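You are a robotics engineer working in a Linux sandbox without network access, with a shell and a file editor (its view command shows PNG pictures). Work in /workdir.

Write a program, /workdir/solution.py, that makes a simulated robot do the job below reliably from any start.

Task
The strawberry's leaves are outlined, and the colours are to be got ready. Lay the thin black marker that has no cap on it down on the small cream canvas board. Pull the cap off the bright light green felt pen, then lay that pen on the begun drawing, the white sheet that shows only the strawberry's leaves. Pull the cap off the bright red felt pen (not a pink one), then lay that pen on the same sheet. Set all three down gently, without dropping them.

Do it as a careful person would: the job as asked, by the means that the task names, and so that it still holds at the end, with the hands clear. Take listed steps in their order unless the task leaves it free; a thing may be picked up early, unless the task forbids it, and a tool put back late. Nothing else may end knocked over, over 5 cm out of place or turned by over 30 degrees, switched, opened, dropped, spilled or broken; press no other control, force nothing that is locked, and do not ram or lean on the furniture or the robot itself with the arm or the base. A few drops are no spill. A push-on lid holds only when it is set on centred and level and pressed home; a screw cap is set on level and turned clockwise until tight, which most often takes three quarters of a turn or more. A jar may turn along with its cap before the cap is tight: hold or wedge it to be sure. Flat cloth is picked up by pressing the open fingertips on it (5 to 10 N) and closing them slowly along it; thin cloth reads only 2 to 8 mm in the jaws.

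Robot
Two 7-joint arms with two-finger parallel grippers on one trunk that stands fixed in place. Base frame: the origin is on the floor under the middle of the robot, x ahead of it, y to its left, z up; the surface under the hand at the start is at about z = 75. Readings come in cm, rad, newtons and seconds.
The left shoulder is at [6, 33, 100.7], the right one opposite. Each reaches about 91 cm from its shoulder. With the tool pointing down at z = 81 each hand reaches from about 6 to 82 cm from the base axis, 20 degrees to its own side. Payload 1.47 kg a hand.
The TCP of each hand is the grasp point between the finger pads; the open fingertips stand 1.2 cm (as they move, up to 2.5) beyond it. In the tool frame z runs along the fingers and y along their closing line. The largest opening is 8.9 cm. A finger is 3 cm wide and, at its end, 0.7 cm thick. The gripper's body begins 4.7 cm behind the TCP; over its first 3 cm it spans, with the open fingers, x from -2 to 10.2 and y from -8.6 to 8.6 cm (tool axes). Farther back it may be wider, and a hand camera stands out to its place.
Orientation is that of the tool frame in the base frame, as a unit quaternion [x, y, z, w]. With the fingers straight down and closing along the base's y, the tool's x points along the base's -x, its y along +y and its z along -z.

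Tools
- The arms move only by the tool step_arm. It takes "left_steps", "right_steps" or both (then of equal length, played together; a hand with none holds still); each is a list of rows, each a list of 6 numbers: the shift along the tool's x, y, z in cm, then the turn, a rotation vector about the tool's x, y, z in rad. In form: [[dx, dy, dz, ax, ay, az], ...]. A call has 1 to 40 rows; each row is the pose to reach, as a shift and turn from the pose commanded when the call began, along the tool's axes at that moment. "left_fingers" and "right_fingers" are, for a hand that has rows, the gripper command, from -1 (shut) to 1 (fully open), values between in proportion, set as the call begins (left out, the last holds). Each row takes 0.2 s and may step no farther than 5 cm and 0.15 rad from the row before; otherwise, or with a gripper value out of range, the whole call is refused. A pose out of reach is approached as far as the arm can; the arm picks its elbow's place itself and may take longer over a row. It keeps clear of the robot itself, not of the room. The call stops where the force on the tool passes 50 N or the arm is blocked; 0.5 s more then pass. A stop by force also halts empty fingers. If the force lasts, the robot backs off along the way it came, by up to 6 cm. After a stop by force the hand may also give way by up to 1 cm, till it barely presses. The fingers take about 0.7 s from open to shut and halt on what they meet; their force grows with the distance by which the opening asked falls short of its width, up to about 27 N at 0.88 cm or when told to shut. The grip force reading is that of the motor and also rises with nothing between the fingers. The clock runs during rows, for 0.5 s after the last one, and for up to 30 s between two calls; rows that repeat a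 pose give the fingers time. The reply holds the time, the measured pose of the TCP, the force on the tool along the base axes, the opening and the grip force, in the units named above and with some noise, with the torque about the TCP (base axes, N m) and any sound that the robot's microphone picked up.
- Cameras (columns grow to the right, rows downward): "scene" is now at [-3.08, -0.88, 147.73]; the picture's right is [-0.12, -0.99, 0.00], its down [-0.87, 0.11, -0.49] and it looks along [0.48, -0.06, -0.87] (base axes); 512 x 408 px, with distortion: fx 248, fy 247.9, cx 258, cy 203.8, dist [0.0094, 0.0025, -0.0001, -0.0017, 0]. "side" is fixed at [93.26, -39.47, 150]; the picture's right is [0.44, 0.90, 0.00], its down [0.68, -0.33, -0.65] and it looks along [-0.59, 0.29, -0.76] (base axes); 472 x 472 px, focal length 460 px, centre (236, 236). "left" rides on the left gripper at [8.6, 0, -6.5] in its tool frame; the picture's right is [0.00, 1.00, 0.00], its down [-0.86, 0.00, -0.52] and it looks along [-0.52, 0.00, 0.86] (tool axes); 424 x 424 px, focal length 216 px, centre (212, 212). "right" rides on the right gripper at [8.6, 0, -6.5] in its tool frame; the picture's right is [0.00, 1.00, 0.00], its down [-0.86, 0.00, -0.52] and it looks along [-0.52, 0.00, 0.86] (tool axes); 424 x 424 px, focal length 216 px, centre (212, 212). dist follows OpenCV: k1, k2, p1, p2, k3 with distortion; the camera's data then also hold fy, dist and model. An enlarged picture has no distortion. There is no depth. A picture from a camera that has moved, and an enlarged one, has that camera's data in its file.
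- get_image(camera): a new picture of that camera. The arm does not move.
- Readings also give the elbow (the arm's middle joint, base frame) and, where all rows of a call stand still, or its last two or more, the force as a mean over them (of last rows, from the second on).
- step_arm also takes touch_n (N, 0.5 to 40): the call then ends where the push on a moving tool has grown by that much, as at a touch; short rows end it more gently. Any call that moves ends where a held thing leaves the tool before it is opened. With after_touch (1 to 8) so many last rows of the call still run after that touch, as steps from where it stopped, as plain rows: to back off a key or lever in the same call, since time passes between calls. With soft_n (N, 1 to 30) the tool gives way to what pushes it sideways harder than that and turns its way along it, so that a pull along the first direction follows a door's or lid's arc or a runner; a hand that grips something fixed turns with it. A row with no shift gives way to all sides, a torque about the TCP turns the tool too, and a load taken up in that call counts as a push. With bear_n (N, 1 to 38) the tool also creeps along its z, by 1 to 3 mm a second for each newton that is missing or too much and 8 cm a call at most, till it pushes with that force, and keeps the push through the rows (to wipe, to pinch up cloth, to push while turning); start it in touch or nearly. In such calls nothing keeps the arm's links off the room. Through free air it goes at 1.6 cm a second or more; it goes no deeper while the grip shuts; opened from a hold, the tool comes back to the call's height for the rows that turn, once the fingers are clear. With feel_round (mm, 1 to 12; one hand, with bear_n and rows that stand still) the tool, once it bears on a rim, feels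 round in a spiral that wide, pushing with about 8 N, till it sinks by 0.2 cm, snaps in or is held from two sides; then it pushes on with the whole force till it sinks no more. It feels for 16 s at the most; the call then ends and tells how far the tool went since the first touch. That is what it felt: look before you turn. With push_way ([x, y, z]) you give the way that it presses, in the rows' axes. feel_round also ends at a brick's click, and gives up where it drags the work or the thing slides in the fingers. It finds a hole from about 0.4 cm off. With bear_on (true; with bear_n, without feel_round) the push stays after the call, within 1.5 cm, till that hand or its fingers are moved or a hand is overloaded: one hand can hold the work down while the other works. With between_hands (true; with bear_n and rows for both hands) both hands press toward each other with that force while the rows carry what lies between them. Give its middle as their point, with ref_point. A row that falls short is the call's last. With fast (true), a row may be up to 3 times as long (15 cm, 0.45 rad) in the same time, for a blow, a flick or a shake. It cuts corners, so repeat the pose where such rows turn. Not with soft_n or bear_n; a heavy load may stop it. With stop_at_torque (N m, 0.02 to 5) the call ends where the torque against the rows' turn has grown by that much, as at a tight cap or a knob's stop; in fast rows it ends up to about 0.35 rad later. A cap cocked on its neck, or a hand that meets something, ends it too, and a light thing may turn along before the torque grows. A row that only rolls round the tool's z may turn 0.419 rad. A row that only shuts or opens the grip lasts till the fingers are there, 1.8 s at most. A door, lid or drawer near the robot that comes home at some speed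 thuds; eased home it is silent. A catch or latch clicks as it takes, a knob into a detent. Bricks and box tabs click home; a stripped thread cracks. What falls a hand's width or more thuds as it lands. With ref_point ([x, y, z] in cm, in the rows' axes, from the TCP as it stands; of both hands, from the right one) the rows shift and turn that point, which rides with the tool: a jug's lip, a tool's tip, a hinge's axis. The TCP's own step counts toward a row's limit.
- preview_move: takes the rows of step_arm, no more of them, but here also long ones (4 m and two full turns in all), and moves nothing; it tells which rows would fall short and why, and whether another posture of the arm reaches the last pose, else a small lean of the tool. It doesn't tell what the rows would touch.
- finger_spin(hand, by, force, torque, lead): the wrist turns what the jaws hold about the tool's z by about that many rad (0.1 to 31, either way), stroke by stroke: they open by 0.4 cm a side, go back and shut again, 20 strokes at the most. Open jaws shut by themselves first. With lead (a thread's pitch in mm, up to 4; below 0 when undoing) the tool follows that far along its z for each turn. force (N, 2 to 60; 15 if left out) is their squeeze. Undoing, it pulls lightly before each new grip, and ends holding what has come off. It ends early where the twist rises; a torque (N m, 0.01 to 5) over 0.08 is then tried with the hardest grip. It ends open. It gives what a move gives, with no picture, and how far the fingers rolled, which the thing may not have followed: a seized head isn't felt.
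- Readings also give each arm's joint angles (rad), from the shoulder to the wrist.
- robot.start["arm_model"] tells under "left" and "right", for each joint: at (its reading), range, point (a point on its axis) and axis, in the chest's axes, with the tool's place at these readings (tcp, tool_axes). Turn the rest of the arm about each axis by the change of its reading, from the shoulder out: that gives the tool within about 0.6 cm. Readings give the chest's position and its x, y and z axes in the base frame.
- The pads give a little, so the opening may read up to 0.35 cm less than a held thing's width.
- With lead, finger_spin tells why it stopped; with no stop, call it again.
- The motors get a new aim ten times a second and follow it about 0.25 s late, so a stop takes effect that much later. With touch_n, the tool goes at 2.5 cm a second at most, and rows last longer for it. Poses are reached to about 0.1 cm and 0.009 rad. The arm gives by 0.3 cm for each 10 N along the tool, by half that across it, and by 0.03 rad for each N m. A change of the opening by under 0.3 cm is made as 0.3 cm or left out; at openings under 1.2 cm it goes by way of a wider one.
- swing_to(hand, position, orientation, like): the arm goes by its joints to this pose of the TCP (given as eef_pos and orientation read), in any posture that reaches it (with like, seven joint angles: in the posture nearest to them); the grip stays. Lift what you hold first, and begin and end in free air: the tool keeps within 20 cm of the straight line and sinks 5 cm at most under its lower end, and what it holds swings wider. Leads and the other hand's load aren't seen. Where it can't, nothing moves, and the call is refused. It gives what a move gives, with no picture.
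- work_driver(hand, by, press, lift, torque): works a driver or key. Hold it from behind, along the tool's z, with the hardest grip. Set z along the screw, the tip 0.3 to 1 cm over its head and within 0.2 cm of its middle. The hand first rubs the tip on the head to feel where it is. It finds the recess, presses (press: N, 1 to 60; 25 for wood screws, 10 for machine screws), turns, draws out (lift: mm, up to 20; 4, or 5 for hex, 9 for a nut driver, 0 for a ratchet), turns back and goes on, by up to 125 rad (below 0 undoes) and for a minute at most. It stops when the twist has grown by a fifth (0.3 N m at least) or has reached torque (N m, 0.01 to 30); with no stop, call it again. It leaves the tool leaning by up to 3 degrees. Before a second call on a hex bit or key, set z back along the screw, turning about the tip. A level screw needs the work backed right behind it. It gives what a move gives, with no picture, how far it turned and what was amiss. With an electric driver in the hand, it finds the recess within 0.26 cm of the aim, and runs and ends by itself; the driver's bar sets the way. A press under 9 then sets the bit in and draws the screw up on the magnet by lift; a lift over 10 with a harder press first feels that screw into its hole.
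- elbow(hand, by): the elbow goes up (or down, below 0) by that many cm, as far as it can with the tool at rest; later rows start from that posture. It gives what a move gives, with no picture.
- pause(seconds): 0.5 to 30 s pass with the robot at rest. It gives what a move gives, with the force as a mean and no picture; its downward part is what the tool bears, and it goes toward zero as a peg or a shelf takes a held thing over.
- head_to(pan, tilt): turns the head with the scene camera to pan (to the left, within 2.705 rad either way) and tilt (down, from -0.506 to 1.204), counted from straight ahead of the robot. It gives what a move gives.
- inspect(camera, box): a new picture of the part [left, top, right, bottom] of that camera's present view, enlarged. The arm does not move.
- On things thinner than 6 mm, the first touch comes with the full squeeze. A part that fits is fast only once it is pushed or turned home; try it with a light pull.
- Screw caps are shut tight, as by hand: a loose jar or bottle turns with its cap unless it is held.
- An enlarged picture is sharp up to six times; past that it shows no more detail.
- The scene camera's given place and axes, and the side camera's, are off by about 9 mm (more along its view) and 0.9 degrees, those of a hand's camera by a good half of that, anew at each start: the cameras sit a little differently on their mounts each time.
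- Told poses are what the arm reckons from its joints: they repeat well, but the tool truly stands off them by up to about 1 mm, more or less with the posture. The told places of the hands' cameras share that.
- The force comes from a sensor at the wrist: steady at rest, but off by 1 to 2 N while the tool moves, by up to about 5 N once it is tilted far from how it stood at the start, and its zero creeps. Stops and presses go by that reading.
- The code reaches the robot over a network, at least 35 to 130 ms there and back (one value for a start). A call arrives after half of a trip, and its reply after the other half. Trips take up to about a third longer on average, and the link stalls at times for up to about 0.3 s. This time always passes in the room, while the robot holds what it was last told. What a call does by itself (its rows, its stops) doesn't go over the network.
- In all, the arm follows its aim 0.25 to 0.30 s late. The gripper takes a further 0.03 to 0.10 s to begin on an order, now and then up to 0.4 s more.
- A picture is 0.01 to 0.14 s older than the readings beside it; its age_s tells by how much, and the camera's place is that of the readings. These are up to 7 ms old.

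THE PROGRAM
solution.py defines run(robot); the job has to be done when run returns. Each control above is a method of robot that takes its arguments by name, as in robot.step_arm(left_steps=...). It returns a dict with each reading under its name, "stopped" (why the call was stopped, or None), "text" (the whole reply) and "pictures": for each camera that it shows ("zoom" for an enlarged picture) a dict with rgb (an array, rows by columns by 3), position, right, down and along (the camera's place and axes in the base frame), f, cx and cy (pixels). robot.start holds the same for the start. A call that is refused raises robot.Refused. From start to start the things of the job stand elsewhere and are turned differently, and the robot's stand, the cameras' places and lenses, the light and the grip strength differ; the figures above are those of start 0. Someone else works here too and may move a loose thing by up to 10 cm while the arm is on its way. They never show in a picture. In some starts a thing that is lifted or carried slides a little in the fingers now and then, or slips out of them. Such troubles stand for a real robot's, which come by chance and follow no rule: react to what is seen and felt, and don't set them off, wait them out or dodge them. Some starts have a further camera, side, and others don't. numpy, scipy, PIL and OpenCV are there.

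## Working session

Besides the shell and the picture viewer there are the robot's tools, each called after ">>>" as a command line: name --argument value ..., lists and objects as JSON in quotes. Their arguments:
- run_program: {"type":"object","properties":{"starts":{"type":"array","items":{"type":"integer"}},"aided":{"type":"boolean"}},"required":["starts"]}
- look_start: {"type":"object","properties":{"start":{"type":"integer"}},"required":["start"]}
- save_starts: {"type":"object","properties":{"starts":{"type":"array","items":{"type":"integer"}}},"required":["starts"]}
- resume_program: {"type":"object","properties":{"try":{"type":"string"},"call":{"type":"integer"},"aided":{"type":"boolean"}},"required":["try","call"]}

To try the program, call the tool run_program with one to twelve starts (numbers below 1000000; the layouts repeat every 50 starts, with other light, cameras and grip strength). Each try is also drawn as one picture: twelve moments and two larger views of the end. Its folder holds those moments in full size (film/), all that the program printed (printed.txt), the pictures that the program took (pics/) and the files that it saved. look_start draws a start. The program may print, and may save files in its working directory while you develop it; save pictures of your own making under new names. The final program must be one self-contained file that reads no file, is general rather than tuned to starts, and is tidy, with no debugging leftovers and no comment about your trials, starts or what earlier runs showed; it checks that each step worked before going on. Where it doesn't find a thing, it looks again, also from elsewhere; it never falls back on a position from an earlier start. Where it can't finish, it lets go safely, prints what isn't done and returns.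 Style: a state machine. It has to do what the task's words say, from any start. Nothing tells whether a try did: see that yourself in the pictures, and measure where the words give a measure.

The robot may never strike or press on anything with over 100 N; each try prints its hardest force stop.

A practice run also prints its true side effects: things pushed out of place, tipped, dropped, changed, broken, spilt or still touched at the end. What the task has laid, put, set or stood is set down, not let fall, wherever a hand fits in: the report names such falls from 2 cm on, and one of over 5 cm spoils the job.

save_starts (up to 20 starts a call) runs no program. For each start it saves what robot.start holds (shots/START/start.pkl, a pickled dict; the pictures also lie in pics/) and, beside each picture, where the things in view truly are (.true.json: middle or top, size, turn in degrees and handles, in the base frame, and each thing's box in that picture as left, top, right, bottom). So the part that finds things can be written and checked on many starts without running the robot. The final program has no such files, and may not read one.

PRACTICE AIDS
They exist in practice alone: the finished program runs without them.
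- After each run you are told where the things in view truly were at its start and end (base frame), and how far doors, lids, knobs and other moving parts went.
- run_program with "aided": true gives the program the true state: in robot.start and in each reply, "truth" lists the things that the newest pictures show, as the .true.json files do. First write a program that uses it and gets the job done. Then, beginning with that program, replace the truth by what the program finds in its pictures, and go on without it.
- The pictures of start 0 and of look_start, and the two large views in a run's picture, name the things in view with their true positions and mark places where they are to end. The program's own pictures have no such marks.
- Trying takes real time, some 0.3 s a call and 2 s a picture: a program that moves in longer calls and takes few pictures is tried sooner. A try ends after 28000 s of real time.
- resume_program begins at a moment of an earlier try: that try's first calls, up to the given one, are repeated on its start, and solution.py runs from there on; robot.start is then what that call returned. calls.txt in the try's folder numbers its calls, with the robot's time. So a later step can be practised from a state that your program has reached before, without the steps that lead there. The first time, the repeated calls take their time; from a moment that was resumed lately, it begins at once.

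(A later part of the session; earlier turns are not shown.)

```bash
cd /workdir/dev && cat build.sh && ./build.sh clean && wc -l /workdir/solution.py && sed -n 1,420p /workdir/solution.py
```

```text
#!/bin/bash
cd /workdir/dev; cat p1.py p2.py p3.py > src.py
if [ "$1" = clean ]; then cp src.py ../solution.py; else cat src.py dbg.py $1 > ../solution.py; fi
python3 -m pyflakes src.py 2>/dev/null; python3 -c "import ast;ast.parse(open('/workdir/solution.py').read())"
1038 /workdir/solution.py
"""Lay the bare marker on the canvas board, then uncap the green and the red pen and lay them on the drawing.

The head camera finds things and the hand cameras fix their places just before each grip. A cap is pulled off with
the pen lying on the desk, one hand on each end. Lengths are in cm and angles in rad, in the robot's base frame.
"""
from contextlib import suppress
from dataclasses import dataclass, replace
from enum import Enum, auto
from math import atan2, ceil, cos, pi, radians, sin, sqrt
from typing import Callable

import cv2
import numpy as np
from scipy import ndimage
from scipy.spatial.transform import Rotation

DESK_Z = 75.0
FULL_GAP = 8.9
FINGER_WIDTH = 3.0
FINGER_THICKNESS = 0.7
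FINGER_LINK = 5.5
LABEL_LENGTH = 3.2


# ---------------------------------------------------------------------------------------------------------- geometry

def heading(angle):
    return np.array([cos(angle), sin(angle)])


def wrap(angle, period=2 * pi):
    return (angle + period / 2) % period - period / 2


def distance(a, b):
    return float(np.linalg.norm(np.subtract(a, b)))


def tip_reach(gap):
    """How far the fingertips stand beyond the TCP: they swing forward on their links as they close."""
    return sqrt(FINGER_LINK ** 2 - (gap / 2 - 0.9) ** 2) - 3.0


@dataclass(frozen=True)
class Box:
    """A rectangle on the desk, with its length along `angle`."""
    centre: np.ndarray
    angle: float
    length: float
    width: float

    @property
    def axes(self):
        return np.array([heading(self.angle), heading(self.angle + pi / 2)])

    def point(self, along, across=0.0):
        return self.centre + np.array([along, across]) @ self.axes

    def ends(self):
        return np.array([self.point(-self.length / 2), self.point(self.length / 2)])

    def grown(self, along, across):
        return replace(self, length=self.length + 2 * along, width=self.width + 2 * across)

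    def flanks(self, gap, thickness):
        """The two strips that run along the box at this distance from it."""
        return [Box(self.point(0, side * (self.width / 2 + gap + thickness / 2)), self.angle, self.length, thickness)
                for side in (-1, 1)]

    def rim(self, gap, thickness):
        crosswise = Box(self.centre, self.angle + pi / 2, self.width, self.length)
        return self.flanks(gap, thickness) + crosswise.flanks(gap, thickness)

    def depth(self, points):
        """How far each point lies inside the outline; below zero outside."""
        local = np.abs((np.asarray(points) - self.centre) @ self.axes.T)
        return np.minimum(self.length / 2 - local[..., 0], self.width / 2 - local[..., 1])

    def grid(self, cell):
        """Points that cover the box: columns run along it, rows across it."""
        counts = [2 * round(size / cell / 2) + 1 for size in (self.length, self.width)]
        along, across = np.meshgrid(*[(np.arange(n) - n // 2) * cell for n in counts])
        return self.centre + np.stack([along, across], -1) @ self.axes


def square(centre, side):
    return Box(np.asarray(centre, float), 0.0, side, side)


# ----------------------------------------------------------------------------------------------------------- colours
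# Each test takes red, green and blue as parts of the picture's usual brightness.

def is_greenish(r, g, b):
    return (g > 1.15 * r) & (g - b > 0.22) & (g > 0.3)


def is_bright_green(r, g, b):
    return (g > 1.45 * r) & (g > 2.0 * b) & (g > 0.35)


def is_reddish(r, g, b):
    return (r - g > 0.25) & (g < 0.6 * r) & (b - g < 0.3 * (r - g))


def is_bright_red(r, g, b):
    return (r > 2.7 * g) & (r > 3.6 * b) & (r > 0.35)


def is_darker_than_around(r, g, b):
    top, low = np.max([r, g, b], 0), np.min([r, g, b], 0)
    return (top < 0.44 * np.percentile(top, 75)) & (top - low < 0.25)


def is_black(r, g, b):
    top, low = np.max([r, g, b], 0), np.min([r, g, b], 0)
    return (top < 0.33) & (top - low < 0.15)


def is_pale(r, g, b):
    top, low = np.max([r, g, b], 0), np.min([r, g, b], 0)
    return (top > 0.33) & (low > 0.52 * top)


def is_desk(r, g, b):
    return (g > 0.6 * r) & (g < 1.1 * r) & (b < 0.52 * r) & (r > 0.25)


def is_ground(r, g, b):
    return is_desk(r, g, b) | is_pale(r, g, b)


@dataclass(frozen=True)
class Kind:
    """What a thing looks like: its colour, its outline and the height at which that outline is seen.

    A pen or marker also has the purer colour of its parts without gloss or print, the range of its seen length, and
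    the part of each flank that must be free to tell it from a stripe in a row of other pens."""
    name: str
    colour: Callable
    length: float
    width: float
    height: float
    pure_colour: Callable = None
    lengths: tuple = ()
    free_flank: float = 0.0


MARKER = Kind("black marker", is_darker_than_around, 11.6, 1.0, 0.5, is_black, (10.3, 13.3), 0.5)
GREEN_PEN = Kind("green pen", is_greenish, 13.8, 1.3, 0.65, is_bright_green, (11.8, 16.2))
RED_PEN = replace(GREEN_PEN, name="red pen", colour=is_reddish, pure_colour=is_bright_red)
BOARD = Kind("canvas board", is_pale, 15.0, 10.0, 0.4)
SHEET = Kind("begun drawing", is_pale, 29.7, 21.0, 0.05)


# ---------------------------------------------------------------------------------------------------------- pictures

class Picture:
    """One camera picture that can be sampled at places on the desk."""

    def __init__(self, data):
        self.data = data
        self.position = np.array(data["position"], float)
        self.axes = np.array([data["right"], data["down"], data["along"]], float)
        rgb = cv2.GaussianBlur(data["rgb"].astype(np.float32), (0, 0), 0.6)
        self.rgb = rgb / np.percentile(rgb.max(2), 65)
        self.usable = np.ones(rgb.shape[:2], np.uint8)

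    def project(self, points):
        """Pixels (column, row) of points in space; far outside the picture for points behind the camera."""
        local = (np.asarray(points, float) - self.position) @ self.axes.T
        ahead = local[..., 2] > 0.1
        x, y = (local[..., i] / np.where(ahead, local[..., 2], 1.0) for i in (0, 1))
        k1, k2, p1, p2, k3 = self.data.get("dist", np.zeros(5))
        r2 = x * x + y * y
        radial = 1 + r2 * (k1 + r2 * (k2 + r2 * k3))
        x, y = (x * radial + 2 * p1 * x * y + p2 * (r2 + 2 * x * x),
                y * radial + 2 * p2 * x * y + p1 * (r2 + 2 * y * y))
        pixels = np.stack([self.data["cx"] + self.data["f"] * x,
                           self.data["cy"] + self.data.get("fy", self.data["f"]) * y], -1)
        return np.where(ahead[..., None], pixels.clip(-1e4, 1e4), -1e4)

    def sample(self, points, height):
        """Colours at a grid of desk points, and which of the points are in view."""
        lifted = np.concatenate([points, np.full(points.shape[:-1] + (1,), DESK_Z + height)], -1)
        pixels = (self.project(lifted) - 0.5).astype(np.float32)
        rgb = cv2.remap(self.rgb, pixels, None, cv2.INTER_LINEAR, borderMode=cv2.BORDER_REPLICATE)
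        return np.moveaxis(rgb, -1, 0), cv2.remap(self.usable, pixels, None, cv2.INTER_NEAREST) > 0

    def match(self, points, height, colour):
        rgb, seen = self.sample(points, height)
        return colour(*rgb) & seen, seen

    def share(self, box, colour, height=0.0):
        """The part of the box's visible area that has the colour."""
        hit, seen = self.match(box.grid(0.15), height, colour)
        return hit.sum() / max(seen.sum(), 1)

    def is_clear(self, box, colour):
        """Whether nothing thicker than a drawn line shows in the box that is not of the colour."""
        hit, seen = self.match(box.grid(0.15), 0.0, colour)
        return not ndimage.binary_opening(seen & ~hit, np.ones((4, 4))).any()

    def mask_gripper(self, tcp, tool, gap):
        """Leave out the part of a hand camera's picture that the fingers, their links and the palm fill."""
        tip, inner = tip_reach(gap), gap / 2 - 0.15
        finger = [(inner, tip + 0.25), (inner + 1.15, tip + 0.25), (inner + 1.7, tip - 3.6), (inner, tip - 6.5)]
        link = [(inner + 0.3, tip - 3.2), (inner + 2.2, tip - 3.2), (inner + 5.5, -4.5), (inner - 1.0, -4.5)]
        palm = [(-8.6, -3.6), (8.6, -3.6), (8.6, -5.0), (-8.6, -5.0)]
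        for outline in (finger, link, palm):
            for side in (-1, 1):
                corners = np.array([(x, side * y, z) for y, z in outline for x in (-1.7, 1.7)])
                pixels = self.project(tcp + corners @ tool.T).astype(np.int32)
                cv2.fillConvexPoly(self.usable, cv2.convexHull(pixels), 0)


class HandEye:
    """Corrects a hand camera's stated place by where its pictures show the wide open fingertips."""
    GREATEST_ERROR = 3.0

    def __init__(self):
        self.brightest = None
        self.offset = np.zeros(3)

    def picture(self, data, tcp, tool, gap):
        picture = Picture(data)
        if gap > FULL_GAP - 0.15:
            self._learn(picture, tcp, tool, gap)
        picture.position += tool @ self.offset
        picture.mask_gripper(tcp, tool, gap)
        return picture

    def _learn(self, picture, tcp, tool, gap):
        light = picture.rgb.max(2)
        self.brightest = light if self.brightest is None else np.maximum(self.brightest, light)
        span = gap + FINGER_THICKNESS
        tips = tcp + np.array([(FINGER_WIDTH / 2, side * span / 2, tip_reach(gap)) for side in (-1, 1)]) @ tool.T
        found = [self._fingertip(pixel) for pixel in picture.project(tips)]
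        if any(pixel is None for pixel in found) or abs(found[0][1] - found[1][1]) > 7:
            return
        rays = (np.array(found) - [picture.data["cx"], picture.data["cy"]]) / picture.data["f"]
        middle = np.append(rays.mean(0), 1.0) * span / distance(*rays)
        offset = tool.T @ (tips.mean(0) - middle @ picture.axes - picture.position)
        if np.linalg.norm(offset) < self.GREATEST_ERROR:
            self.offset = offset

    def _fingertip(self, expected, across=64, down=44):
        """The middle of the dark finger's top edge near the expected pixel."""
        left, top = int(expected[0]) - across, int(expected[1]) - down
        dark = self.brightest[top:top + 2 * down, left:left + 2 * across] < 0.6
        labels, _ = ndimage.label(ndimage.binary_opening(dark, np.ones((3, 8))))
        at_bottom = labels[-1][labels[-1] > 0]
        if not at_bottom.size:
            return None
        finger = labels == np.bincount(at_bottom).argmax()
        row = int(finger.any(1).argmax())
        if not 0 < row < 2 * down - 6 or finger[row + 2].sum() > 28:
            return None
        return np.array([left + np.nonzero(finger[row + 1:row + 4])[1].mean() + 0.5, top + row])


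# ---------------------------------------------------------------------------------------------------- finding things

def best_fits(picture, kind, area, cell, angles, count=1):
    """The places in the area where the kind's outline is best filled with its colour and least surrounded by it."""
    reach = np.hypot(area.length, area.width) + np.hypot(kind.length, kind.width) + 4
    points = square(area.centre, reach).grid(cell)
    hit, seen = picture.match(points, kind.height, kind.colour)
    layers = np.dstack([hit, seen, area.depth(points) >= 0]).astype(np.float32)
    middle = len(points) // 2
    inner = tuple(2 * round(size / cell / 2 - 0.5) + 1 for size in (kind.length, kind.width))
    outer = tuple(n + 2 * round(1.2 / cell) for n in inner)
    size, rim_weight = np.prod(inner), max(1.0, np.prod(inner) / (np.prod(outer) - np.prod(inner)))
    off_centre = np.hypot(*(np.indices(hit.shape) - middle)) * cell
    fits = []
    for angle in angles:
        turn = cv2.getRotationMatrix2D((middle, middle), np.degrees(angle), 1.0)
        hits, seens, allowed = cv2.split(cv2.warpAffine(layers, turn, hit.shape))
        inside, around, visible = (cv2.boxFilter(layer, -1, window, normalize=False)
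                                   for layer, window in ((hits, inner), (hits, outer), (seens, inner)))
        missing, hidden, beyond = visible - inside, size - visible, around - inside
        score = (inside - missing - hidden / 2 - rim_weight * beyond) / size - 2e-4 * off_centre
        score[allowed < 0.5] = -1.0
        for _ in range(count):
            row, column = np.unravel_index(score.argmax(), score.shape)
            centre = Box(area.centre, angle, 0, 0).point((column - middle) * cell, (row - middle) * cell)
            fits.append((float(score[row, column]), Box(centre, angle, kind.length, kind.width)))
            cv2.ellipse(score, (int(column), int(row)), inner, 0, 0, 360, -1.0, -1)
    chosen = []
    for score, box in sorted(fits, key=lambda fit: -fit[0]):
        if score > -0.45 and all(other.grown(0, 0.7).depth(box.centre) < 0 for other in chosen):
            chosen.append(box)
    return chosen[:count]


def seen_sides(picture, kind, box):
    """For each side in view, whether the colour steps across it; none unless the box has the kind's colour and
    stands out boldly on two sides."""
    filled, seen = picture.match(box.grown(-0.6, -0.6).grid(0.25), kind.height, kind.colour)
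    if seen.mean() < 0.3 or filled.sum() < 0.78 * seen.sum():
        return []
    steps = []
    for strips in zip(box.rim(-1.1, 0.5), box.rim(0.6, 0.5)):
        (inner, seen_inner), (outer, seen_outer) = (picture.sample(strip.grid(0.25), kind.height) for strip in strips)
        seen = seen_inner & seen_outer
        if seen.mean() > 0.3:
            steps.append(float(np.median((np.abs(inner - outer).max(0) / (inner.max(0) + 0.01))[seen])))
    return [step > 0.09 for step in steps] if sum(step > 0.35 for step in steps) >= 2 else []


def find_flats(picture, kind, area):
    """Boards or sheets of the kind's size that show three edges or more, best first, each with its seen sides."""
    found = []
    for rough in best_fits(picture, kind, area, 0.5, np.radians(np.arange(0, 180, 4)), count=8):
        angles = rough.angle + np.radians(np.arange(-4, 4.1, 1))
        found += [(box, seen_sides(picture, kind, box))
                  for box in best_fits(picture, kind, square(rough.centre, 2.0), 0.15, angles)]
    return [(box, sides) for box, sides in found if sum(sides) >= 3]


def find_board(picture, area, least_sides=4):
    """The board in the area, or None; of several that fit, the one with most of the bare desk round it."""
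    boards = [box for box, sides in find_flats(picture, BOARD, area) if all(sides) and len(sides) >= least_sides]
    return max(boards, key=lambda box: sum(picture.share(strip, is_desk) for strip in box.rim(0.6, 1.0)), default=None)


def column_spans(hit):
    """For each column, the middle row of what is hit in it and how many rows that spans."""
    low, high = hit.argmax(0), len(hit) - 1 - hit[::-1].argmax(0)
    return (low + high) / 2, np.where(hit.any(0), high - low + 1, 0)


def bridged(line, gap):
    return ndimage.binary_closing(line, np.ones(round(gap)))


def trace_rod(picture, kind, rough, cell=0.05):
    """The axis, ends and thickness of a pen that lies about where `rough` is, or None unless all of it shows."""
    box = rough
    for slack in (0.7, 0.4):
        strip = replace(box, length=kind.length + 9, width=kind.width + 2 * slack)
        hit, seen = picture.match(strip.grid(cell), kind.height, kind.colour)
        rows, columns = hit.shape
        covered = hit.sum(0) * cell >= 0.2
        within = np.abs(np.arange(columns) - columns // 2) * cell < box.length / 2
        runs, count = ndimage.label(bridged(covered, 0.6 / cell) | bridged(covered & within, LABEL_LENGTH / cell))
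        if not count:
            return None
        run = np.nonzero(runs == np.bincount(runs)[1:].argmax() + 1)[0]
        middles, spans = column_spans(hit)
        widths = spans * cell
        full = run[np.abs(widths[run] - np.percentile(widths[run], 65)) < 0.2]
        if len(full) * cell < 4:
            return None
        slope, offset = np.polyfit(full - columns // 2, middles[full] - rows // 2, 1)
        middle = (run[0] + run[-1]) / 2 - columns // 2
        box = Box(strip.point(middle * cell, (offset + slope * middle) * cell), strip.angle + np.arctan(slope),
                  len(run) * cell, float(np.median(widths[full])))
    if not seen[rows // 2, max(run[0] - 6, 0):run[-1] + 7].all():
        return None
    # Seen at a slant, the top of a blunt end reaches past the true end.
    sight = (box.ends() - picture.position[:2]) @ heading(box.angle) * [-1, 1]
    excess = kind.height * sight.clip(0) / (picture.position[2] - DESK_Z - kind.height)
    return replace(box, centre=box.point((excess[0] - excess[1]) / 2), length=box.length - excess.sum())


def find_rod(picture, kind, area):
    """The marker or pen of this kind in the area, or None; of several, the purest in colour that lies most apart."""
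    best, best_score = None, 0.0
    for rough in best_fits(picture, kind, area, 0.25, np.radians(np.arange(0, 180, 5)), count=4):
        rod = trace_rod(picture, kind, rough)
        if rod is None or not (kind.lengths[0] < rod.length < kind.lengths[1] and 0.65 < rod.width / kind.width < 2.0):
            continue
        purity = picture.share(rod, kind.pure_colour, kind.height)
        apart = min(picture.share(flank, is_ground, kind.height) for flank in rod.flanks(0.4, 0.6))
        if purity + apart / 6 > 0.3 and apart >= kind.free_flank and purity + apart > best_score:
            best, best_score = rod, purity + apart
    return best


def is_capped(picture, kind, rod, cell=0.05):
    """A capped pen is blunt at both ends; a bare one runs out in a thin nose."""
    ends = [Box(end, rod.angle, 1.0, 2.0) for end in rod.grown(-0.8, 0).ends()]
    widths = [column_spans(picture.match(end.grid(cell), kind.height, kind.colour)[0])[1].mean() for end in ends]
    return bool(min(widths) > 0.84 * max(widths))


def ink_extent(picture, sheet, cell=0.08):
    """The size of the line drawing on a sheet, leaving out things that lie on it; zero for a blank sheet."""
    rgb, seen = picture.sample(sheet.grown(-1.2, -1.2).grid(cell), 0.0)
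    grey = rgb.mean(0)
    paper = ndimage.grey_closing(grey, size=round(2.2 / cell))
    solid = ndimage.binary_opening(is_darker_than_around(*rgb) | ~is_pale(*rgb) | ~seen, np.ones((5, 5)))
    contrast = (1 - grey / (paper + 0.01)) * ~ndimage.binary_dilation(solid, iterations=round(1.4 / cell))
    ink = contrast > np.clip(np.percentile(contrast, 99.9) / 2, 0.11, 0.2)
    if ink.sum() * cell ** 2 < 0.5:
        return 0.0
    return float(np.ptp(np.percentile(np.argwhere(ink), [3, 97], axis=0), axis=0).max() * cell)


# ------------------------------------------------------------------------------------------------------------- arms

class Setback(Exception):
    """A step did not come out as it should."""


@dataclass(frozen=True)
class Pose:
    """A hand pose by its fingertips: their place, the height of their lowest corner over the desk, the direction of
    the camera's side of the hand, and how far the wrist leans to that side."""
    place: np.ndarray
    height: float
    yaw: float
    lean: float = 0.0

    TIP = 2.45

    @classmethod
    def of(cls, tcp, tool):
        lean = -np.arcsin(tool[2, 0])
        tip = tcp + cls.TIP * tool[:, 2]
```

```bash
sed -n 420,760p /workdir/solution.py
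```

```text
        tip = tcp + cls.TIP * tool[:, 2]
        return cls(tip[:2], tip[2] - DESK_Z - FINGER_WIDTH / 2 * abs(sin(lean)), atan2(tool[1, 0], tool[0, 0]), lean)

    @property
    def tool(self):
        level, down = np.append(heading(self.yaw), 0.0), np.array([0.0, 0.0, -1.0])
        return np.column_stack([level * cos(self.lean) + down * sin(self.lean), np.cross(down, level),
                                down * cos(self.lean) - level * sin(self.lean)])

    @property
    def tcp(self):
        tip_z = DESK_Z + self.height + FINGER_WIDTH / 2 * abs(sin(self.lean))
        return np.append(self.place, tip_z) - self.TIP * self.tool[:, 2]

    def at(self, height):
        return replace(self, height=height)

    def moved(self, shift):
        return replace(self, place=self.place + shift)


class Link:
    """The robot, with its newest readings."""

    def __init__(self, robot):
        self.robot = robot
        self.readings = dict(robot.start)

    def call(self, control, **arguments):
        try:
            reply = getattr(self.robot, control)(**arguments)
        except self.robot.Refused as refusal:
            raise Setback(f"{control} was refused: {refusal}") from refusal
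        self.readings.update(reply)
        return reply


class Arm:
    """One arm with its gripper and camera."""
    # The right elbow is kept out to the side, so that the left hand has room to work under that forearm.
    REST_JOINTS = {"right": [-2.55, 0.9, 2.04, 2.35, -0.8, 1.38, 0.67], "left": [-0.7, -0.3, 0.0, 2.4, 0.0, 1.0, 0.1]}
    REST_HEIGHT = 17.0
    WRIST_BEHIND_TCP = 24.7

    def __init__(self, link, name):
        self.link, self.name = link, name
        self.side = 1 if name == "left" else -1
        shoulder = np.add(link.readings["arm_model"][name]["point"][1], link.readings["chest position"])
        self.shoulder, self.shoulder_z = shoulder[:2], shoulder[2]
        self.rest = self.polar(37.0, self.side * pi / 4, self.REST_HEIGHT)
        self.aim = self.measured
        self.shut = False
        self.eye = HandEye()
        if name in link.readings["pictures"]:
            self.eye.picture(link.readings["pictures"][name], *self.measured, self.gap)

    @property
    def measured(self):
        readings = self.link.readings
        return (np.array(readings[f"{self.name}_eef_pos"], float),
                Rotation.from_quat(readings[f"{self.name}_orientation"]).as_matrix())

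    @property
    def pose(self):
        return Pose.of(*self.aim)

    @property
    def gap(self):
        return self.link.readings[f"{self.name}_finger_gap"]

    def holds(self, kind):
        return self.shut and kind.width - 0.4 < self.gap < kind.width + 0.45

    def look(self):
        data = self.link.call("get_image", camera=self.name)["pictures"][self.name]
        return self.eye.picture(data, *self.measured, self.gap)

    # Reach

    def polar(self, radius, bearing, height, twist=0.0, lean=0.0):
        return Pose(self.shoulder + radius * heading(bearing), height, bearing + twist, lean)

    def bearing(self, place):
        return atan2(*(place - self.shoulder)[::-1])

    def twist(self, pose):
        """How far the hand is rolled from having its camera on the side away from the shoulder."""
        return wrap(pose.yaw - self.bearing(pose.place))

    def over(self, box, height, lean=0.0):
        """The pose over the box's middle, along it, that rolls the wrist least."""
        bearing = self.bearing(box.centre)
        return Pose(box.centre, height, bearing + wrap(box.angle - bearing, pi), lean)

    def reaches(self, pose):
        wrist = pose.tcp - self.WRIST_BEHIND_TCP * pose.tool[:, 2]
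        return (min(distance(wrist[:2], self.shoulder), distance(pose.place, self.shoulder)) > 22.0
                and distance(wrist, [*self.shoulder, self.shoulder_z]) < 69.5 and abs(self.twist(pose)) < radians(150))

    def arc(self, start, end, parts):
        """Poses on the way round the shoulder, on which the wrist never rolls through its stop."""
        first, last = (np.array([distance(pose.place, self.shoulder), self.bearing(pose.place), pose.height,
                                 self.twist(pose), pose.lean]) for pose in (start, end))
        return [self.polar(*(first + part * (last - first))) for part in parts]

    @staticmethod
    def line(start, end, parts):
        """Poses on the straight way."""
        return [Pose(start.place + part * (end.place - start.place), start.height + part * (end.height - start.height),
                     start.yaw + part * wrap(end.yaw - start.yaw), start.lean + part * (end.lean - start.lean))
                for part in parts]

    def rows(self, poses):
        tcp, tool = self.aim
        return [[*(tool.T @ (pose.tcp - tcp)), *Rotation.from_matrix(tool.T @ pose.tool).as_rotvec()] for pose in poses]

    # Motion

    def _step(self, poses, **options):
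        """Play the poses as rows, and tell whether the call ran to its end."""
        reply = self.link.call("step_arm", **{f"{self.name}_steps": self.rows(poses)}, **options)
        tcp, tool = self.measured
        off_aim = Rotation.from_matrix(tool.T @ poses[-1].tool).magnitude() > 0.02
        self.aim = (tcp, tool if off_aim else poses[-1].tool)
        return not reply["stopped"]

    def travel(self, goal, step=3.5, straight=False):
        """Move through free air, starting and ending softly."""
        way = self.line if straight else self.arc
        probes = way(self.pose, goal, np.linspace(0, 1, 21))
        count = 20 * max(max(distance(a.tcp, b.tcp) / step, Rotation.from_matrix(a.tool.T @ b.tool).magnitude() / 0.1)
                         for a, b in zip(probes, probes[1:]))
        legs = max(1, ceil(count / 26))
        for leg in range(legs, 0, -1):
            times = np.linspace(0, 1, max(2, ceil(count / legs)) + 1)[1:]
            poses = way(self.pose, goal, (times - 0.35 * np.sin(2 * pi * times) / (2 * pi)) / leg)
            if not self._step(poses) or distance(self.measured[0], poses[-1].tcp) > 0.8:
                raise Setback(f"the {self.name} hand did not get to {np.round(goal.place)}")

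    def swing(self, goal, joints):
        """Go to the goal in the posture nearest to these joint angles."""
        self.link.call("swing_to", hand=self.name, position=list(goal.tcp), like=joints,
                       orientation=list(Rotation.from_matrix(goal.tool).as_quat()))
        self.aim = self.measured
        if distance(self.aim[0], goal.tcp) > 0.8:
            raise Setback(f"the {self.name} hand did not swing to {np.round(goal.place)}")

    def feel(self, goal, force, step):
        """Creep straight toward the goal, and tell whether something pushed back on the way."""
        count = int(np.clip(ceil(distance(self.pose.tcp, goal.tcp) / step), 1, 40))
        return not self._step(self.line(self.pose, goal, np.linspace(0, 1, count + 1)[1:]), touch_n=force)

    def lower(self, goal):
        """Come down to the goal, slowly at the last, and tell whether something was touched before."""
        if self.pose.height > goal.height + 2.1:
            self.travel(goal.at(goal.height + 1.8), step=2.0)
        return self.feel(goal, force=3.0, step=0.15)

    def rise(self, height):
        if self.pose.height < height - 0.3:
            self.travel(self.pose.at(height), step=2.5)

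    def fingers(self, gap):
        """Open to the gap, or shut on what is there for a gap of zero."""
        self.shut = gap == 0
        self._step([self.pose], **{f"{self.name}_fingers": min(1.0, 2 * gap / FULL_GAP - 1)})

    def go_to_rest(self):
        """Open the hand and take it to its own side, clear of the head camera's view and of the other arm."""
        if self.pose.height < 8.0:
            self.rise(9.0)
        if self.gap < FULL_GAP - 0.15:
            self.fingers(FULL_GAP)
        if distance(self.pose.tcp, self.rest.tcp) > 1.0 and abs(self.twist(self.pose)) < radians(150):
            with suppress(Setback):
                self.travel(self.rest)
        joints, wanted = self.link.readings[f"{self.name}_joint angles"], self.REST_JOINTS[self.name]
        if np.abs(np.subtract(joints, wanted)).max() < 0.3 and distance(self.pose.tcp, self.rest.tcp) < 1.0:
            return
        for part in (0.0, 0.0, 0.3, 0.5):
            with suppress(Setback):
                self._draw_back(part)
                self.swing(self.rest, wanted)
                return
        raise Setback(f"the {self.name} hand found no way to its rest")

    def _draw_back(self, part):
        """Come nearer to the shoulder, and this part of the way round to the rest, without rolling the wrist."""
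        pose = self.pose
        bearing = (1 - part) * self.bearing(pose.place) + part * self.bearing(self.rest.place)
        goal = self.polar(min(distance(pose.place, self.shoulder), 46.0), bearing,
                          max(pose.height, self.REST_HEIGHT), self.twist(pose))
        count = ceil(distance(pose.tcp, goal.tcp) / 3.0)
        if count > 1:
            self._step(self.arc(pose, goal, np.linspace(0, 1, count + 1)[1:]))


class Head:
    """The scene camera, turned to the desk, with its stated place corrected by what the hand cameras find."""
    GREATEST_ERROR = 5.5

    def __init__(self, link):
        self.link = link
        link.call("head_to", pan=0.0, tilt=0.95)
        self.wide = Picture(link.call("get_image", camera="scene")["pictures"]["scene"])
        self.offset = np.zeros(2)

    def correct(self, miss):
        if np.linalg.norm(self.offset + miss) < self.GREATEST_ERROR:
            self.offset = self.offset + miss

    def close_up(self, area):
        """An enlarged picture that takes in the area."""
        corners = [[*area.point(a * area.length / 2, b * area.width / 2) - self.offset, DESK_Z]
                   for a in (-1, 1) for b in (-1, 1)]
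        pixels = self.wide.project(corners)
        size = np.array(self.wide.rgb.shape[1::-1], float)
        half = size / 2 * np.clip((np.ptp(pixels, axis=0) / size).max(), 1 / 6, 1)
        middle = np.clip((pixels.min(0) + pixels.max(0)) / 2, half, size - half)
        box = [int(v) for v in (*(middle - half), *(middle + half))]
        picture = Picture(self.link.call("inspect", camera="scene", box=box)["pictures"]["zoom"])
        picture.position[:2] += self.offset
        return picture


# ---------------------------------------------------------------------------------------------------------- the job

LOOK_HEIGHT = 9.0
CARRY_HEIGHT = 3.0
# Paper creeps away from under whatever presses on it, so fingers and held things stop just short of the surface.
TIP_CLEARANCE = 0.25
CLEARANCE_AFTER_TOUCH = 0.4
RELEASE_CLEARANCE = 0.18
END_GRIP = 1.5
END_LEAN = radians(12)
PULL_LENGTH = 5.5
PULL_FORCE = 32.0
# Where a pen pointing away from the robot suits both arms, and the postures from which they take its two ends.
PULL_ZONE = Box(np.array([39.0, -13.0]), 0.0, 17.0, 38.0)
PULL_SLANT = radians(30)
PULL_ARM_ROOM = 23.0
PULLER_JOINTS = [-1.2, 0.9, 1.6, 2.3, -0.9, 1.3, 0.9]
HOLDER_READY = Pose(np.array([32.0, 16.0]), 13.0, pi)
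HOLDER_JOINTS = [0.6, -0.45, 0.0, 2.7, -0.2, 0.75, -2.4]
MAX_ROUNDS = 12
MIDDLE = Box(np.array([53.0, -5.0]), 0.0, 60.0, 58.0)


class State(Enum):
    SURVEY = auto()
    PLAN = auto()
    APPROACH = auto()
    UNCAP = auto()
    PICK_UP = auto()
    CARRY = auto()
    SET_DOWN = auto()
    RECOVER = auto()
    FINISHED = auto()


@dataclass
class Chore:
    """One of the three things, where it is to lie, and how far it has come."""
    thing: Kind
    support: Kind
    capped: bool
    done: bool = False
    rounds: int = 0
    pulls: int = 0


@dataclass
class Plan:
    """What an arm is to do with the thing: pull its cap if there is no goal, else carry it to the goal, which is on
    the support or, without one, on the bare desk."""
    arm: Arm
    lean: float = 0.0
    goal: Box = None
    support: Kind = None
    grip_height: float = 0.0


class Job:
    """The state machine. Every step leads back to SURVEY, which looks at the desk and picks the first chore undone."""

    def __init__(self, robot):
        self.link = Link(robot)
        self.right, self.left = self.arms = Arm(self.link, "right"), Arm(self.link, "left")
        self.head = Head(self.link)
        self.chores = [Chore(MARKER, BOARD, capped=False), Chore(GREEN_PEN, SHEET, capped=True),
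                       Chore(RED_PEN, SHEET, capped=True)]
        self.places = {}
        self.pictures = {}
        self.middle = None
        self.chore = None
        self.plan = None

    def run(self):
        steps = {State.SURVEY: self.survey, State.PLAN: self.make_plan, State.APPROACH: self.approach,
                 State.UNCAP: self.uncap, State.PICK_UP: self.pick_up, State.CARRY: self.carry,
                 State.SET_DOWN: self.set_down, State.RECOVER: self.recover}
        state, setbacks = State.SURVEY, 0
        while state is not State.FINISHED:
            try:
                state = steps[state]()
            except Setback as setback:
                print(f"{state.name}: {setback}")
                setbacks += 1
                state = State.RECOVER if setbacks < len(self.chores) * MAX_ROUNDS else State.FINISHED
        self.recover()
        for chore in self.chores:
            if chore.capped:
                print(f"Not done: the cap is still on the {chore.thing.name}.")
            if not chore.done:
                print(f"Not done: the {chore.thing.name} is not seen to lie on the {chore.support.name}.")
        if all(chore.done for chore in self.chores):
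            print("Done: the marker lies on the board and both uncapped pens lie on the drawing.")

    # States

    def survey(self):
        """Look at the desk with both hands out of the way, and pick the first chore that is not done."""
        for arm in self.arms:
            arm.go_to_rest()
        self.middle = self.head.close_up(MIDDLE)
        for chore in self.chores:
            found = self.locate(chore.support) and self.locate(chore.thing)
            chore.done = found and not chore.capped and self.lies_on_support(chore)
            if not chore.done and chore.rounds < MAX_ROUNDS:
                chore.rounds += 1 if found else MAX_ROUNDS // 3
                self.chore = chore
                return State.PLAN if found else State.SURVEY
        return State.FINISHED

    def make_plan(self):
        chore = self.chore
        pull = chore.capped and chore.pulls < 2 and self.can_pull(chore.thing)
        self.plan = Plan(self.right) if pull else self.plan_carry(chore)
        return State.APPROACH

    def approach(self):
```

```bash
sed -n 760,1040p /workdir/solution.py; awk 'length>120' /workdir/solution.py | wc -l
```

```text
    def approach(self):
        """Hover over the thing, and go on only if the hand camera finds it as the plan supposes."""
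        chore, plan, kind = self.chore, self.plan, self.chore.thing
        planned = self.places[kind]
        hover = plan.arm.over(planned, LOOK_HEIGHT, plan.lean)
        if plan.goal is None:
            plan.arm.swing(hover, PULLER_JOINTS)
        rod = self.home_in(plan.arm, kind, hover)
        self.head.correct(rod.centre - planned.centre)
        capped = kind is not MARKER and is_capped(self.pictures[kind], kind, rod)
        moved = distance(rod.centre, planned.centre) > 1.8 or abs(wrap(rod.angle - planned.angle, pi)) > 0.2
        if moved or capped != chore.capped:
            chore.capped = capped
            return State.SURVEY
        return State.UNCAP if plan.goal is None else State.PICK_UP

    def uncap(self):
        """The left hand holds the near end of the pen while the right hand draws the far end straight away."""
        kind = self.chore.thing
        rod = self.places[kind]
        far, near = end_poses(rod)
        self.chore.pulls += 1
        self.grasp(self.right, kind, far, self.pictures[kind])
        self.left.swing(HOLDER_READY, HOLDER_JOINTS)
        self.left.travel(near.at(LOOK_HEIGHT), straight=True)
        picture = self.left.look()
        free_part = trace_rod(picture, kind, rod)
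        along, across = rod.axes @ (free_part.ends()[0] - rod.ends()[0]) if free_part else (np.inf, np.inf)
        if abs(along) > 2.0 or abs(across) > 0.9:
            raise Setback(f"the free end of the {kind.name} is not where it should be")
        self.grasp(self.left, kind, near.moved(along / 2 * heading(rod.angle)), picture)
        stuck = self.right.feel(self.right.pose.moved(PULL_LENGTH * heading(rod.angle)), PULL_FORCE, step=0.25)
        if stuck or not all(arm.holds(kind) for arm in self.arms):
            raise Setback(f"the cap of the {kind.name} did not come off")
        self.chore.capped = False
        self.release(self.left)
        self.release(self.right)
        return State.SURVEY

    def pick_up(self):
        plan, kind = self.plan, self.chore.thing
        rod = self.places[kind]
        self.grasp(plan.arm, kind, Pose(rod.centre, 0.0, rod.angle, plan.lean), self.pictures[kind])
        plan.grip_height = plan.arm.pose.height - self.floor_level(rod)
        self.travel_holding(plan.arm.pose.at(CARRY_HEIGHT), step=1.0)
        return State.CARRY

    def carry(self):
        """Bring the thing over its goal, following the goal if that has moved; failing that, over the bare desk."""
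        plan, arm = self.plan, self.plan.arm
        for attempt in range(6):
            if attempt > 2 or plan.goal is None or not arm.reaches(arm.over(plan.goal, CARRY_HEIGHT, plan.lean)):
                plan.goal, plan.support = self.free_spot(plan.lean), None
            self.travel_holding(arm.over(plan.goal, CARRY_HEIGHT, plan.lean))
            seen = self.goal_under_hand(arm.look())
            if seen is None:
                self.travel_holding(arm.polar(34.0, arm.side * 0.2, CARRY_HEIGHT, lean=plan.lean))
                plan.goal = self.goal_from_head()
                continue
            near, plan.goal = distance(seen.centre, plan.goal.centre) < 2.5, seen
            if near:
                return State.SET_DOWN
        raise Setback(f"no place was found for the {self.chore.thing.name}")

    def set_down(self):
        plan, arm, kind = self.plan, self.plan.arm, self.chore.thing
        yaw = arm.pose.yaw + wrap(plan.goal.angle - arm.pose.yaw, pi)
        level = plan.grip_height + (plan.support.height if plan.support else 0.0)
        arm.lower(Pose(plan.goal.centre, level + RELEASE_CLEARANCE, yaw, plan.lean))
        self.check_hold(arm, kind)
        self.release(arm)
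        self.places[kind] = replace(self.places[kind], centre=plan.goal.centre)
        self.chore.pulls = 0
        return State.SURVEY

    def recover(self):
        """Put down whatever a hand still holds, let go, and take both hands away."""
        for action in (self.let_go, Arm.go_to_rest):
            for arm in self.arms:
                try:
                    action(arm)
                except Setback as setback:
                    print(f"RECOVER: {setback}")
        return State.SURVEY

    # Finding

    def locate(self, kind):
        """Find the thing anew, in ever more pictures; tell whether it was found."""
        if self.pictures.get(kind) is self.middle:
            return True
        for picture, area in self.views(kind):
            if self.search(kind, picture, area):
                return True
        print(f"The {kind.name} is not to be seen.")
        return False

    def search(self, kind, picture, area):
        if kind is SHEET:
            box = self.find_drawing(picture, area)
        else:
            box = find_board(picture, area) if kind is BOARD else find_rod(picture, kind, area)
        if box is not None:
            self.places[kind], self.pictures[kind] = box, picture
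        return box is not None

    def views(self, kind):
        """Pictures to search, each with its area: where the thing last was, all over the desk, then with each hand."""
        if kind in self.places:
            area = square(self.places[kind].centre, 26.0)
            yield self.middle, area
            yield self.head.close_up(area.grown(kind.length / 3, kind.length / 3)), area
        yield self.middle, MIDDLE
        for side in (1, -1):
            area = Box(np.array([50.0, 34.0 * side]), 0.0, 62.0, 60.0)
            yield self.head.close_up(area), area
        for arm in self.arms:
            for radius, bearing in ((44, -0.75), (58, -0.3), (42, 0.0), (48, 0.5)):
                arm.travel(arm.polar(radius, arm.side * bearing, 20.0, lean=radians(-20)))
                picture, area = arm.look(), square(arm.pose.place, 44.0)
                arm.go_to_rest()
                yield picture, area

    def find_drawing(self, picture, area):
        """The sheet with only a small drawing on it; once it is known, the sheet that still lies about there."""
        sheets = [sheet for sheet, _ in find_flats(picture, SHEET, area)]
        for sheet in sheets:
            if SHEET in self.places and distance(sheet.centre, self.places[SHEET].centre) < 11.5:
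                return sheet
        for sheet in sheets:
            if 2.0 < ink_extent(self.head.close_up(sheet.grown(2, 2)), sheet) < 11.0:
                return sheet
        return None

    def lies_on_support(self, chore):
        """Whether the thing lies wholly on its support; after many tries, a slight overhang will do."""
        margin = 0.2 if chore.rounds < MAX_ROUNDS * 2 // 3 else -1.5
        return bool(self.places[chore.support].depth(self.places[chore.thing].ends()).min() > margin)

    def home_in(self, arm, kind, pose):
        """Hover at the pose, or higher if need be, and give the thing as the hand camera shows it."""
        for height in (pose.height, 2 * pose.height):
            arm.travel(pose.at(height))
            if self.search(kind, arm.look(), square(pose.place, 26.0)):
                rod = self.places[kind]
                self.places[kind] = replace(rod, angle=pose.yaw + wrap(rod.angle - pose.yaw, pi))
                return self.places[kind]
        raise Setback(f"the {kind.name} is no longer where it was seen")

    def floor_level(self, rod):
        """The height of what the thing lies on."""
        return max((kind.height for kind in (BOARD, SHEET)
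                    if kind in self.places and self.places[kind].depth(rod.centre) > 0), default=0.0)

    def goal_under_hand(self, picture):
        """The goal as the carrying hand's camera shows it, or None if the place under the hand isn't the right one."""
        goal, support = self.plan.goal, self.plan.support
        board = find_board(picture, square(goal.centre, 22.0), least_sides=3) if support is BOARD else None
        if board is not None:
            self.places[BOARD] = board
            return next(self.goals(BOARD, self.plan.arm, self.plan.lean), None)
        colour = is_pale if support else is_desk
        return goal if all(picture.is_clear(flank, colour) for flank in goal.flanks(0.9, 1.2)) else None

    def goal_from_head(self):
        """A new goal on the planned support, or None."""
        support = self.plan.support
        self.middle = self.head.close_up(MIDDLE)
        if support is None:
            return None
        area = square(self.places[support].centre, 26.0)
        if not self.search(support, self.head.close_up(area.grown(12, 12)), area):
            return None
        return next(self.goals(support, self.plan.arm, self.plan.lean), None)

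    # Planning

    def can_pull(self, kind):
        """Whether both hands fit on the pen where it lies, and its far end has a clear way."""
        rod = replace(self.places[kind], angle=self.right.over(self.places[kind], 0.0).yaw)
        way = Box(rod.point(rod.length / 2 + 1.0 + PULL_LENGTH / 2), rod.angle, PULL_LENGTH - 0.5, 3.4)
        return (PULL_ZONE.depth(rod.centre) > 0 and abs(rod.angle) < PULL_SLANT
                and distance(rod.ends()[0], self.right.shoulder) > PULL_ARM_ROOM
                and self.floor_level(rod) < BOARD.height and self.pictures[kind].is_clear(way, is_desk))

    def plan_carry(self, chore):
        """One arm takes a bare thing to its support if it can; else to a free spot from which the work can go on.

        Leaning the wrist toward the shoulder gives more reach but a poorer grip."""
        rod = self.places[chore.thing]
        arms = sorted(self.arms, key=lambda arm: distance(arm.shoulder, rod.centre))
        takers = [(arm, lean) for lean in np.radians([0, -6, -12, -18, -24]) for arm in arms
                  if arm.reaches(arm.over(rod, LOOK_HEIGHT, lean))]
        if not takers:
            raise Setback(f"the {chore.thing.name} lies out of reach")
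        for arm, lean in takers:
            if not chore.capped and lean >= min(takers[0][1], radians(-7)):
                for goal in self.goals(chore.support, arm, lean):
                    return Plan(arm, lean, goal, chore.support)
        arm, lean = takers[0]
        return Plan(arm, lean, self.free_spot(lean))

    def goals(self, support, arm, lean):
        """Where the arm can lay a thing on the support, best first: along its middle, clear of what lies there."""
        box = self.places[support]
        if support is BOARD:
            slots = [Box(box.point(0, across), box.angle, MARKER.length, MARKER.width) for across in (0, -2, 2)]
        else:
            away = np.sign(box.axes[1] @ box.centre)
            slots = [Box(box.point(along, away * across), box.angle, 14.0, 1.3)
                     for along in (0, -3.5, 3.5) for across in (0, -5, 5, -2.5, 2.5, -7)]
            slots = [slot for slot in slots if self.pictures[SHEET].is_clear(slot.grown(0.5, 2.5), is_pale)]
        return (slot for slot in slots if arm.reaches(arm.over(slot, CARRY_HEIGHT, lean)))

    def free_spot(self, lean):
        """A place on the bare desk within reach of both arms, with room for pulling a cap."""
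        zone = PULL_ZONE.grown(-1.5, -1.5 if self.chore.capped else 12.0)
        spots = [Box(place, angle, 15.0, 1.3) for place in zone.grid(1.0).reshape(-1, 2)
                 for angle in np.radians([0, -22, 22])]
        spots.sort(key=lambda spot: distance(spot.centre, PULL_ZONE.centre) + 10 * abs(spot.angle))
        for elbow_room in (5.5, 3.2):
            for spot in spots:
                room = replace(spot, centre=spot.point(PULL_LENGTH / 2)).grown(PULL_LENGTH / 2 + 1.5, elbow_room)
                if (all(arm.reaches(arm.over(spot, LOOK_HEIGHT, tilt)) for arm in self.arms for tilt in (0.0, lean))
                        and self.middle.is_clear(room, is_desk)):
                    return spot
        raise Setback("there is no free spot on the desk")

    # Handling

    def grasp(self, arm, kind, pose, picture):
        """Straddle the thing as widely as its neighbours allow, and shut the fingers just above the surface."""
        floor = self.floor_level(self.places[kind])
        gaps = (kind.width + 2.3, kind.width + 1.5, kind.width + 0.8)
        arm.fingers(next((gap for gap in gaps if all(
            picture.share(finger, is_ground) > 0.85
            for finger in Box(pose.place, pose.yaw, FINGER_WIDTH + 0.4, gap - 0.3).flanks(0, FINGER_THICKNESS + 0.7))),
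            gaps[-1]))
        if arm.lower(pose.at(floor + TIP_CLEARANCE)):
            if arm.pose.height > floor + 0.75:
                raise Setback(f"the {arm.name} fingers came down on something beside the {kind.name}")
            arm.travel(pose.at(floor + CLEARANCE_AFTER_TOUCH))
        arm.fingers(0)
        self.check_hold(arm, kind)

    def travel_holding(self, goal, step=2.5):
        try:
            self.plan.arm.travel(goal, step)
        finally:
            self.check_hold(self.plan.arm, self.chore.thing)

    def check_hold(self, arm, kind):
        if not arm.holds(kind):
            self.places[kind] = replace(self.places[kind], centre=arm.pose.place)
            raise Setback(f"the {kind.name} is not in the {arm.name} hand")

    def let_go(self, arm):
        if arm.shut:
            lowest = TIP_CLEARANCE + RELEASE_CLEARANCE
            if arm.gap > 0.4 and arm.pose.height > lowest + BOARD.height:
                arm.lower(arm.pose.at(lowest))
                self.places[self.chore.thing] = replace(self.places[self.chore.thing], centre=arm.pose.place)
            self.release(arm)

    @staticmethod
    def release(arm):
        arm.fingers(arm.gap + 1.3)
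        arm.rise(LOOK_HEIGHT)


def end_poses(rod):
    """Back-to-back grips on the two ends of a pen, the wrists leaning apart; first the end that the rod points to."""
    reach = rod.length / 2 - END_GRIP
    return (Pose(rod.point(reach), TIP_CLEARANCE, rod.angle, END_LEAN),
            Pose(rod.point(-reach), TIP_CLEARANCE, rod.angle + pi, END_LEAN))


def run(robot):
    Job(robot).run()
0
```

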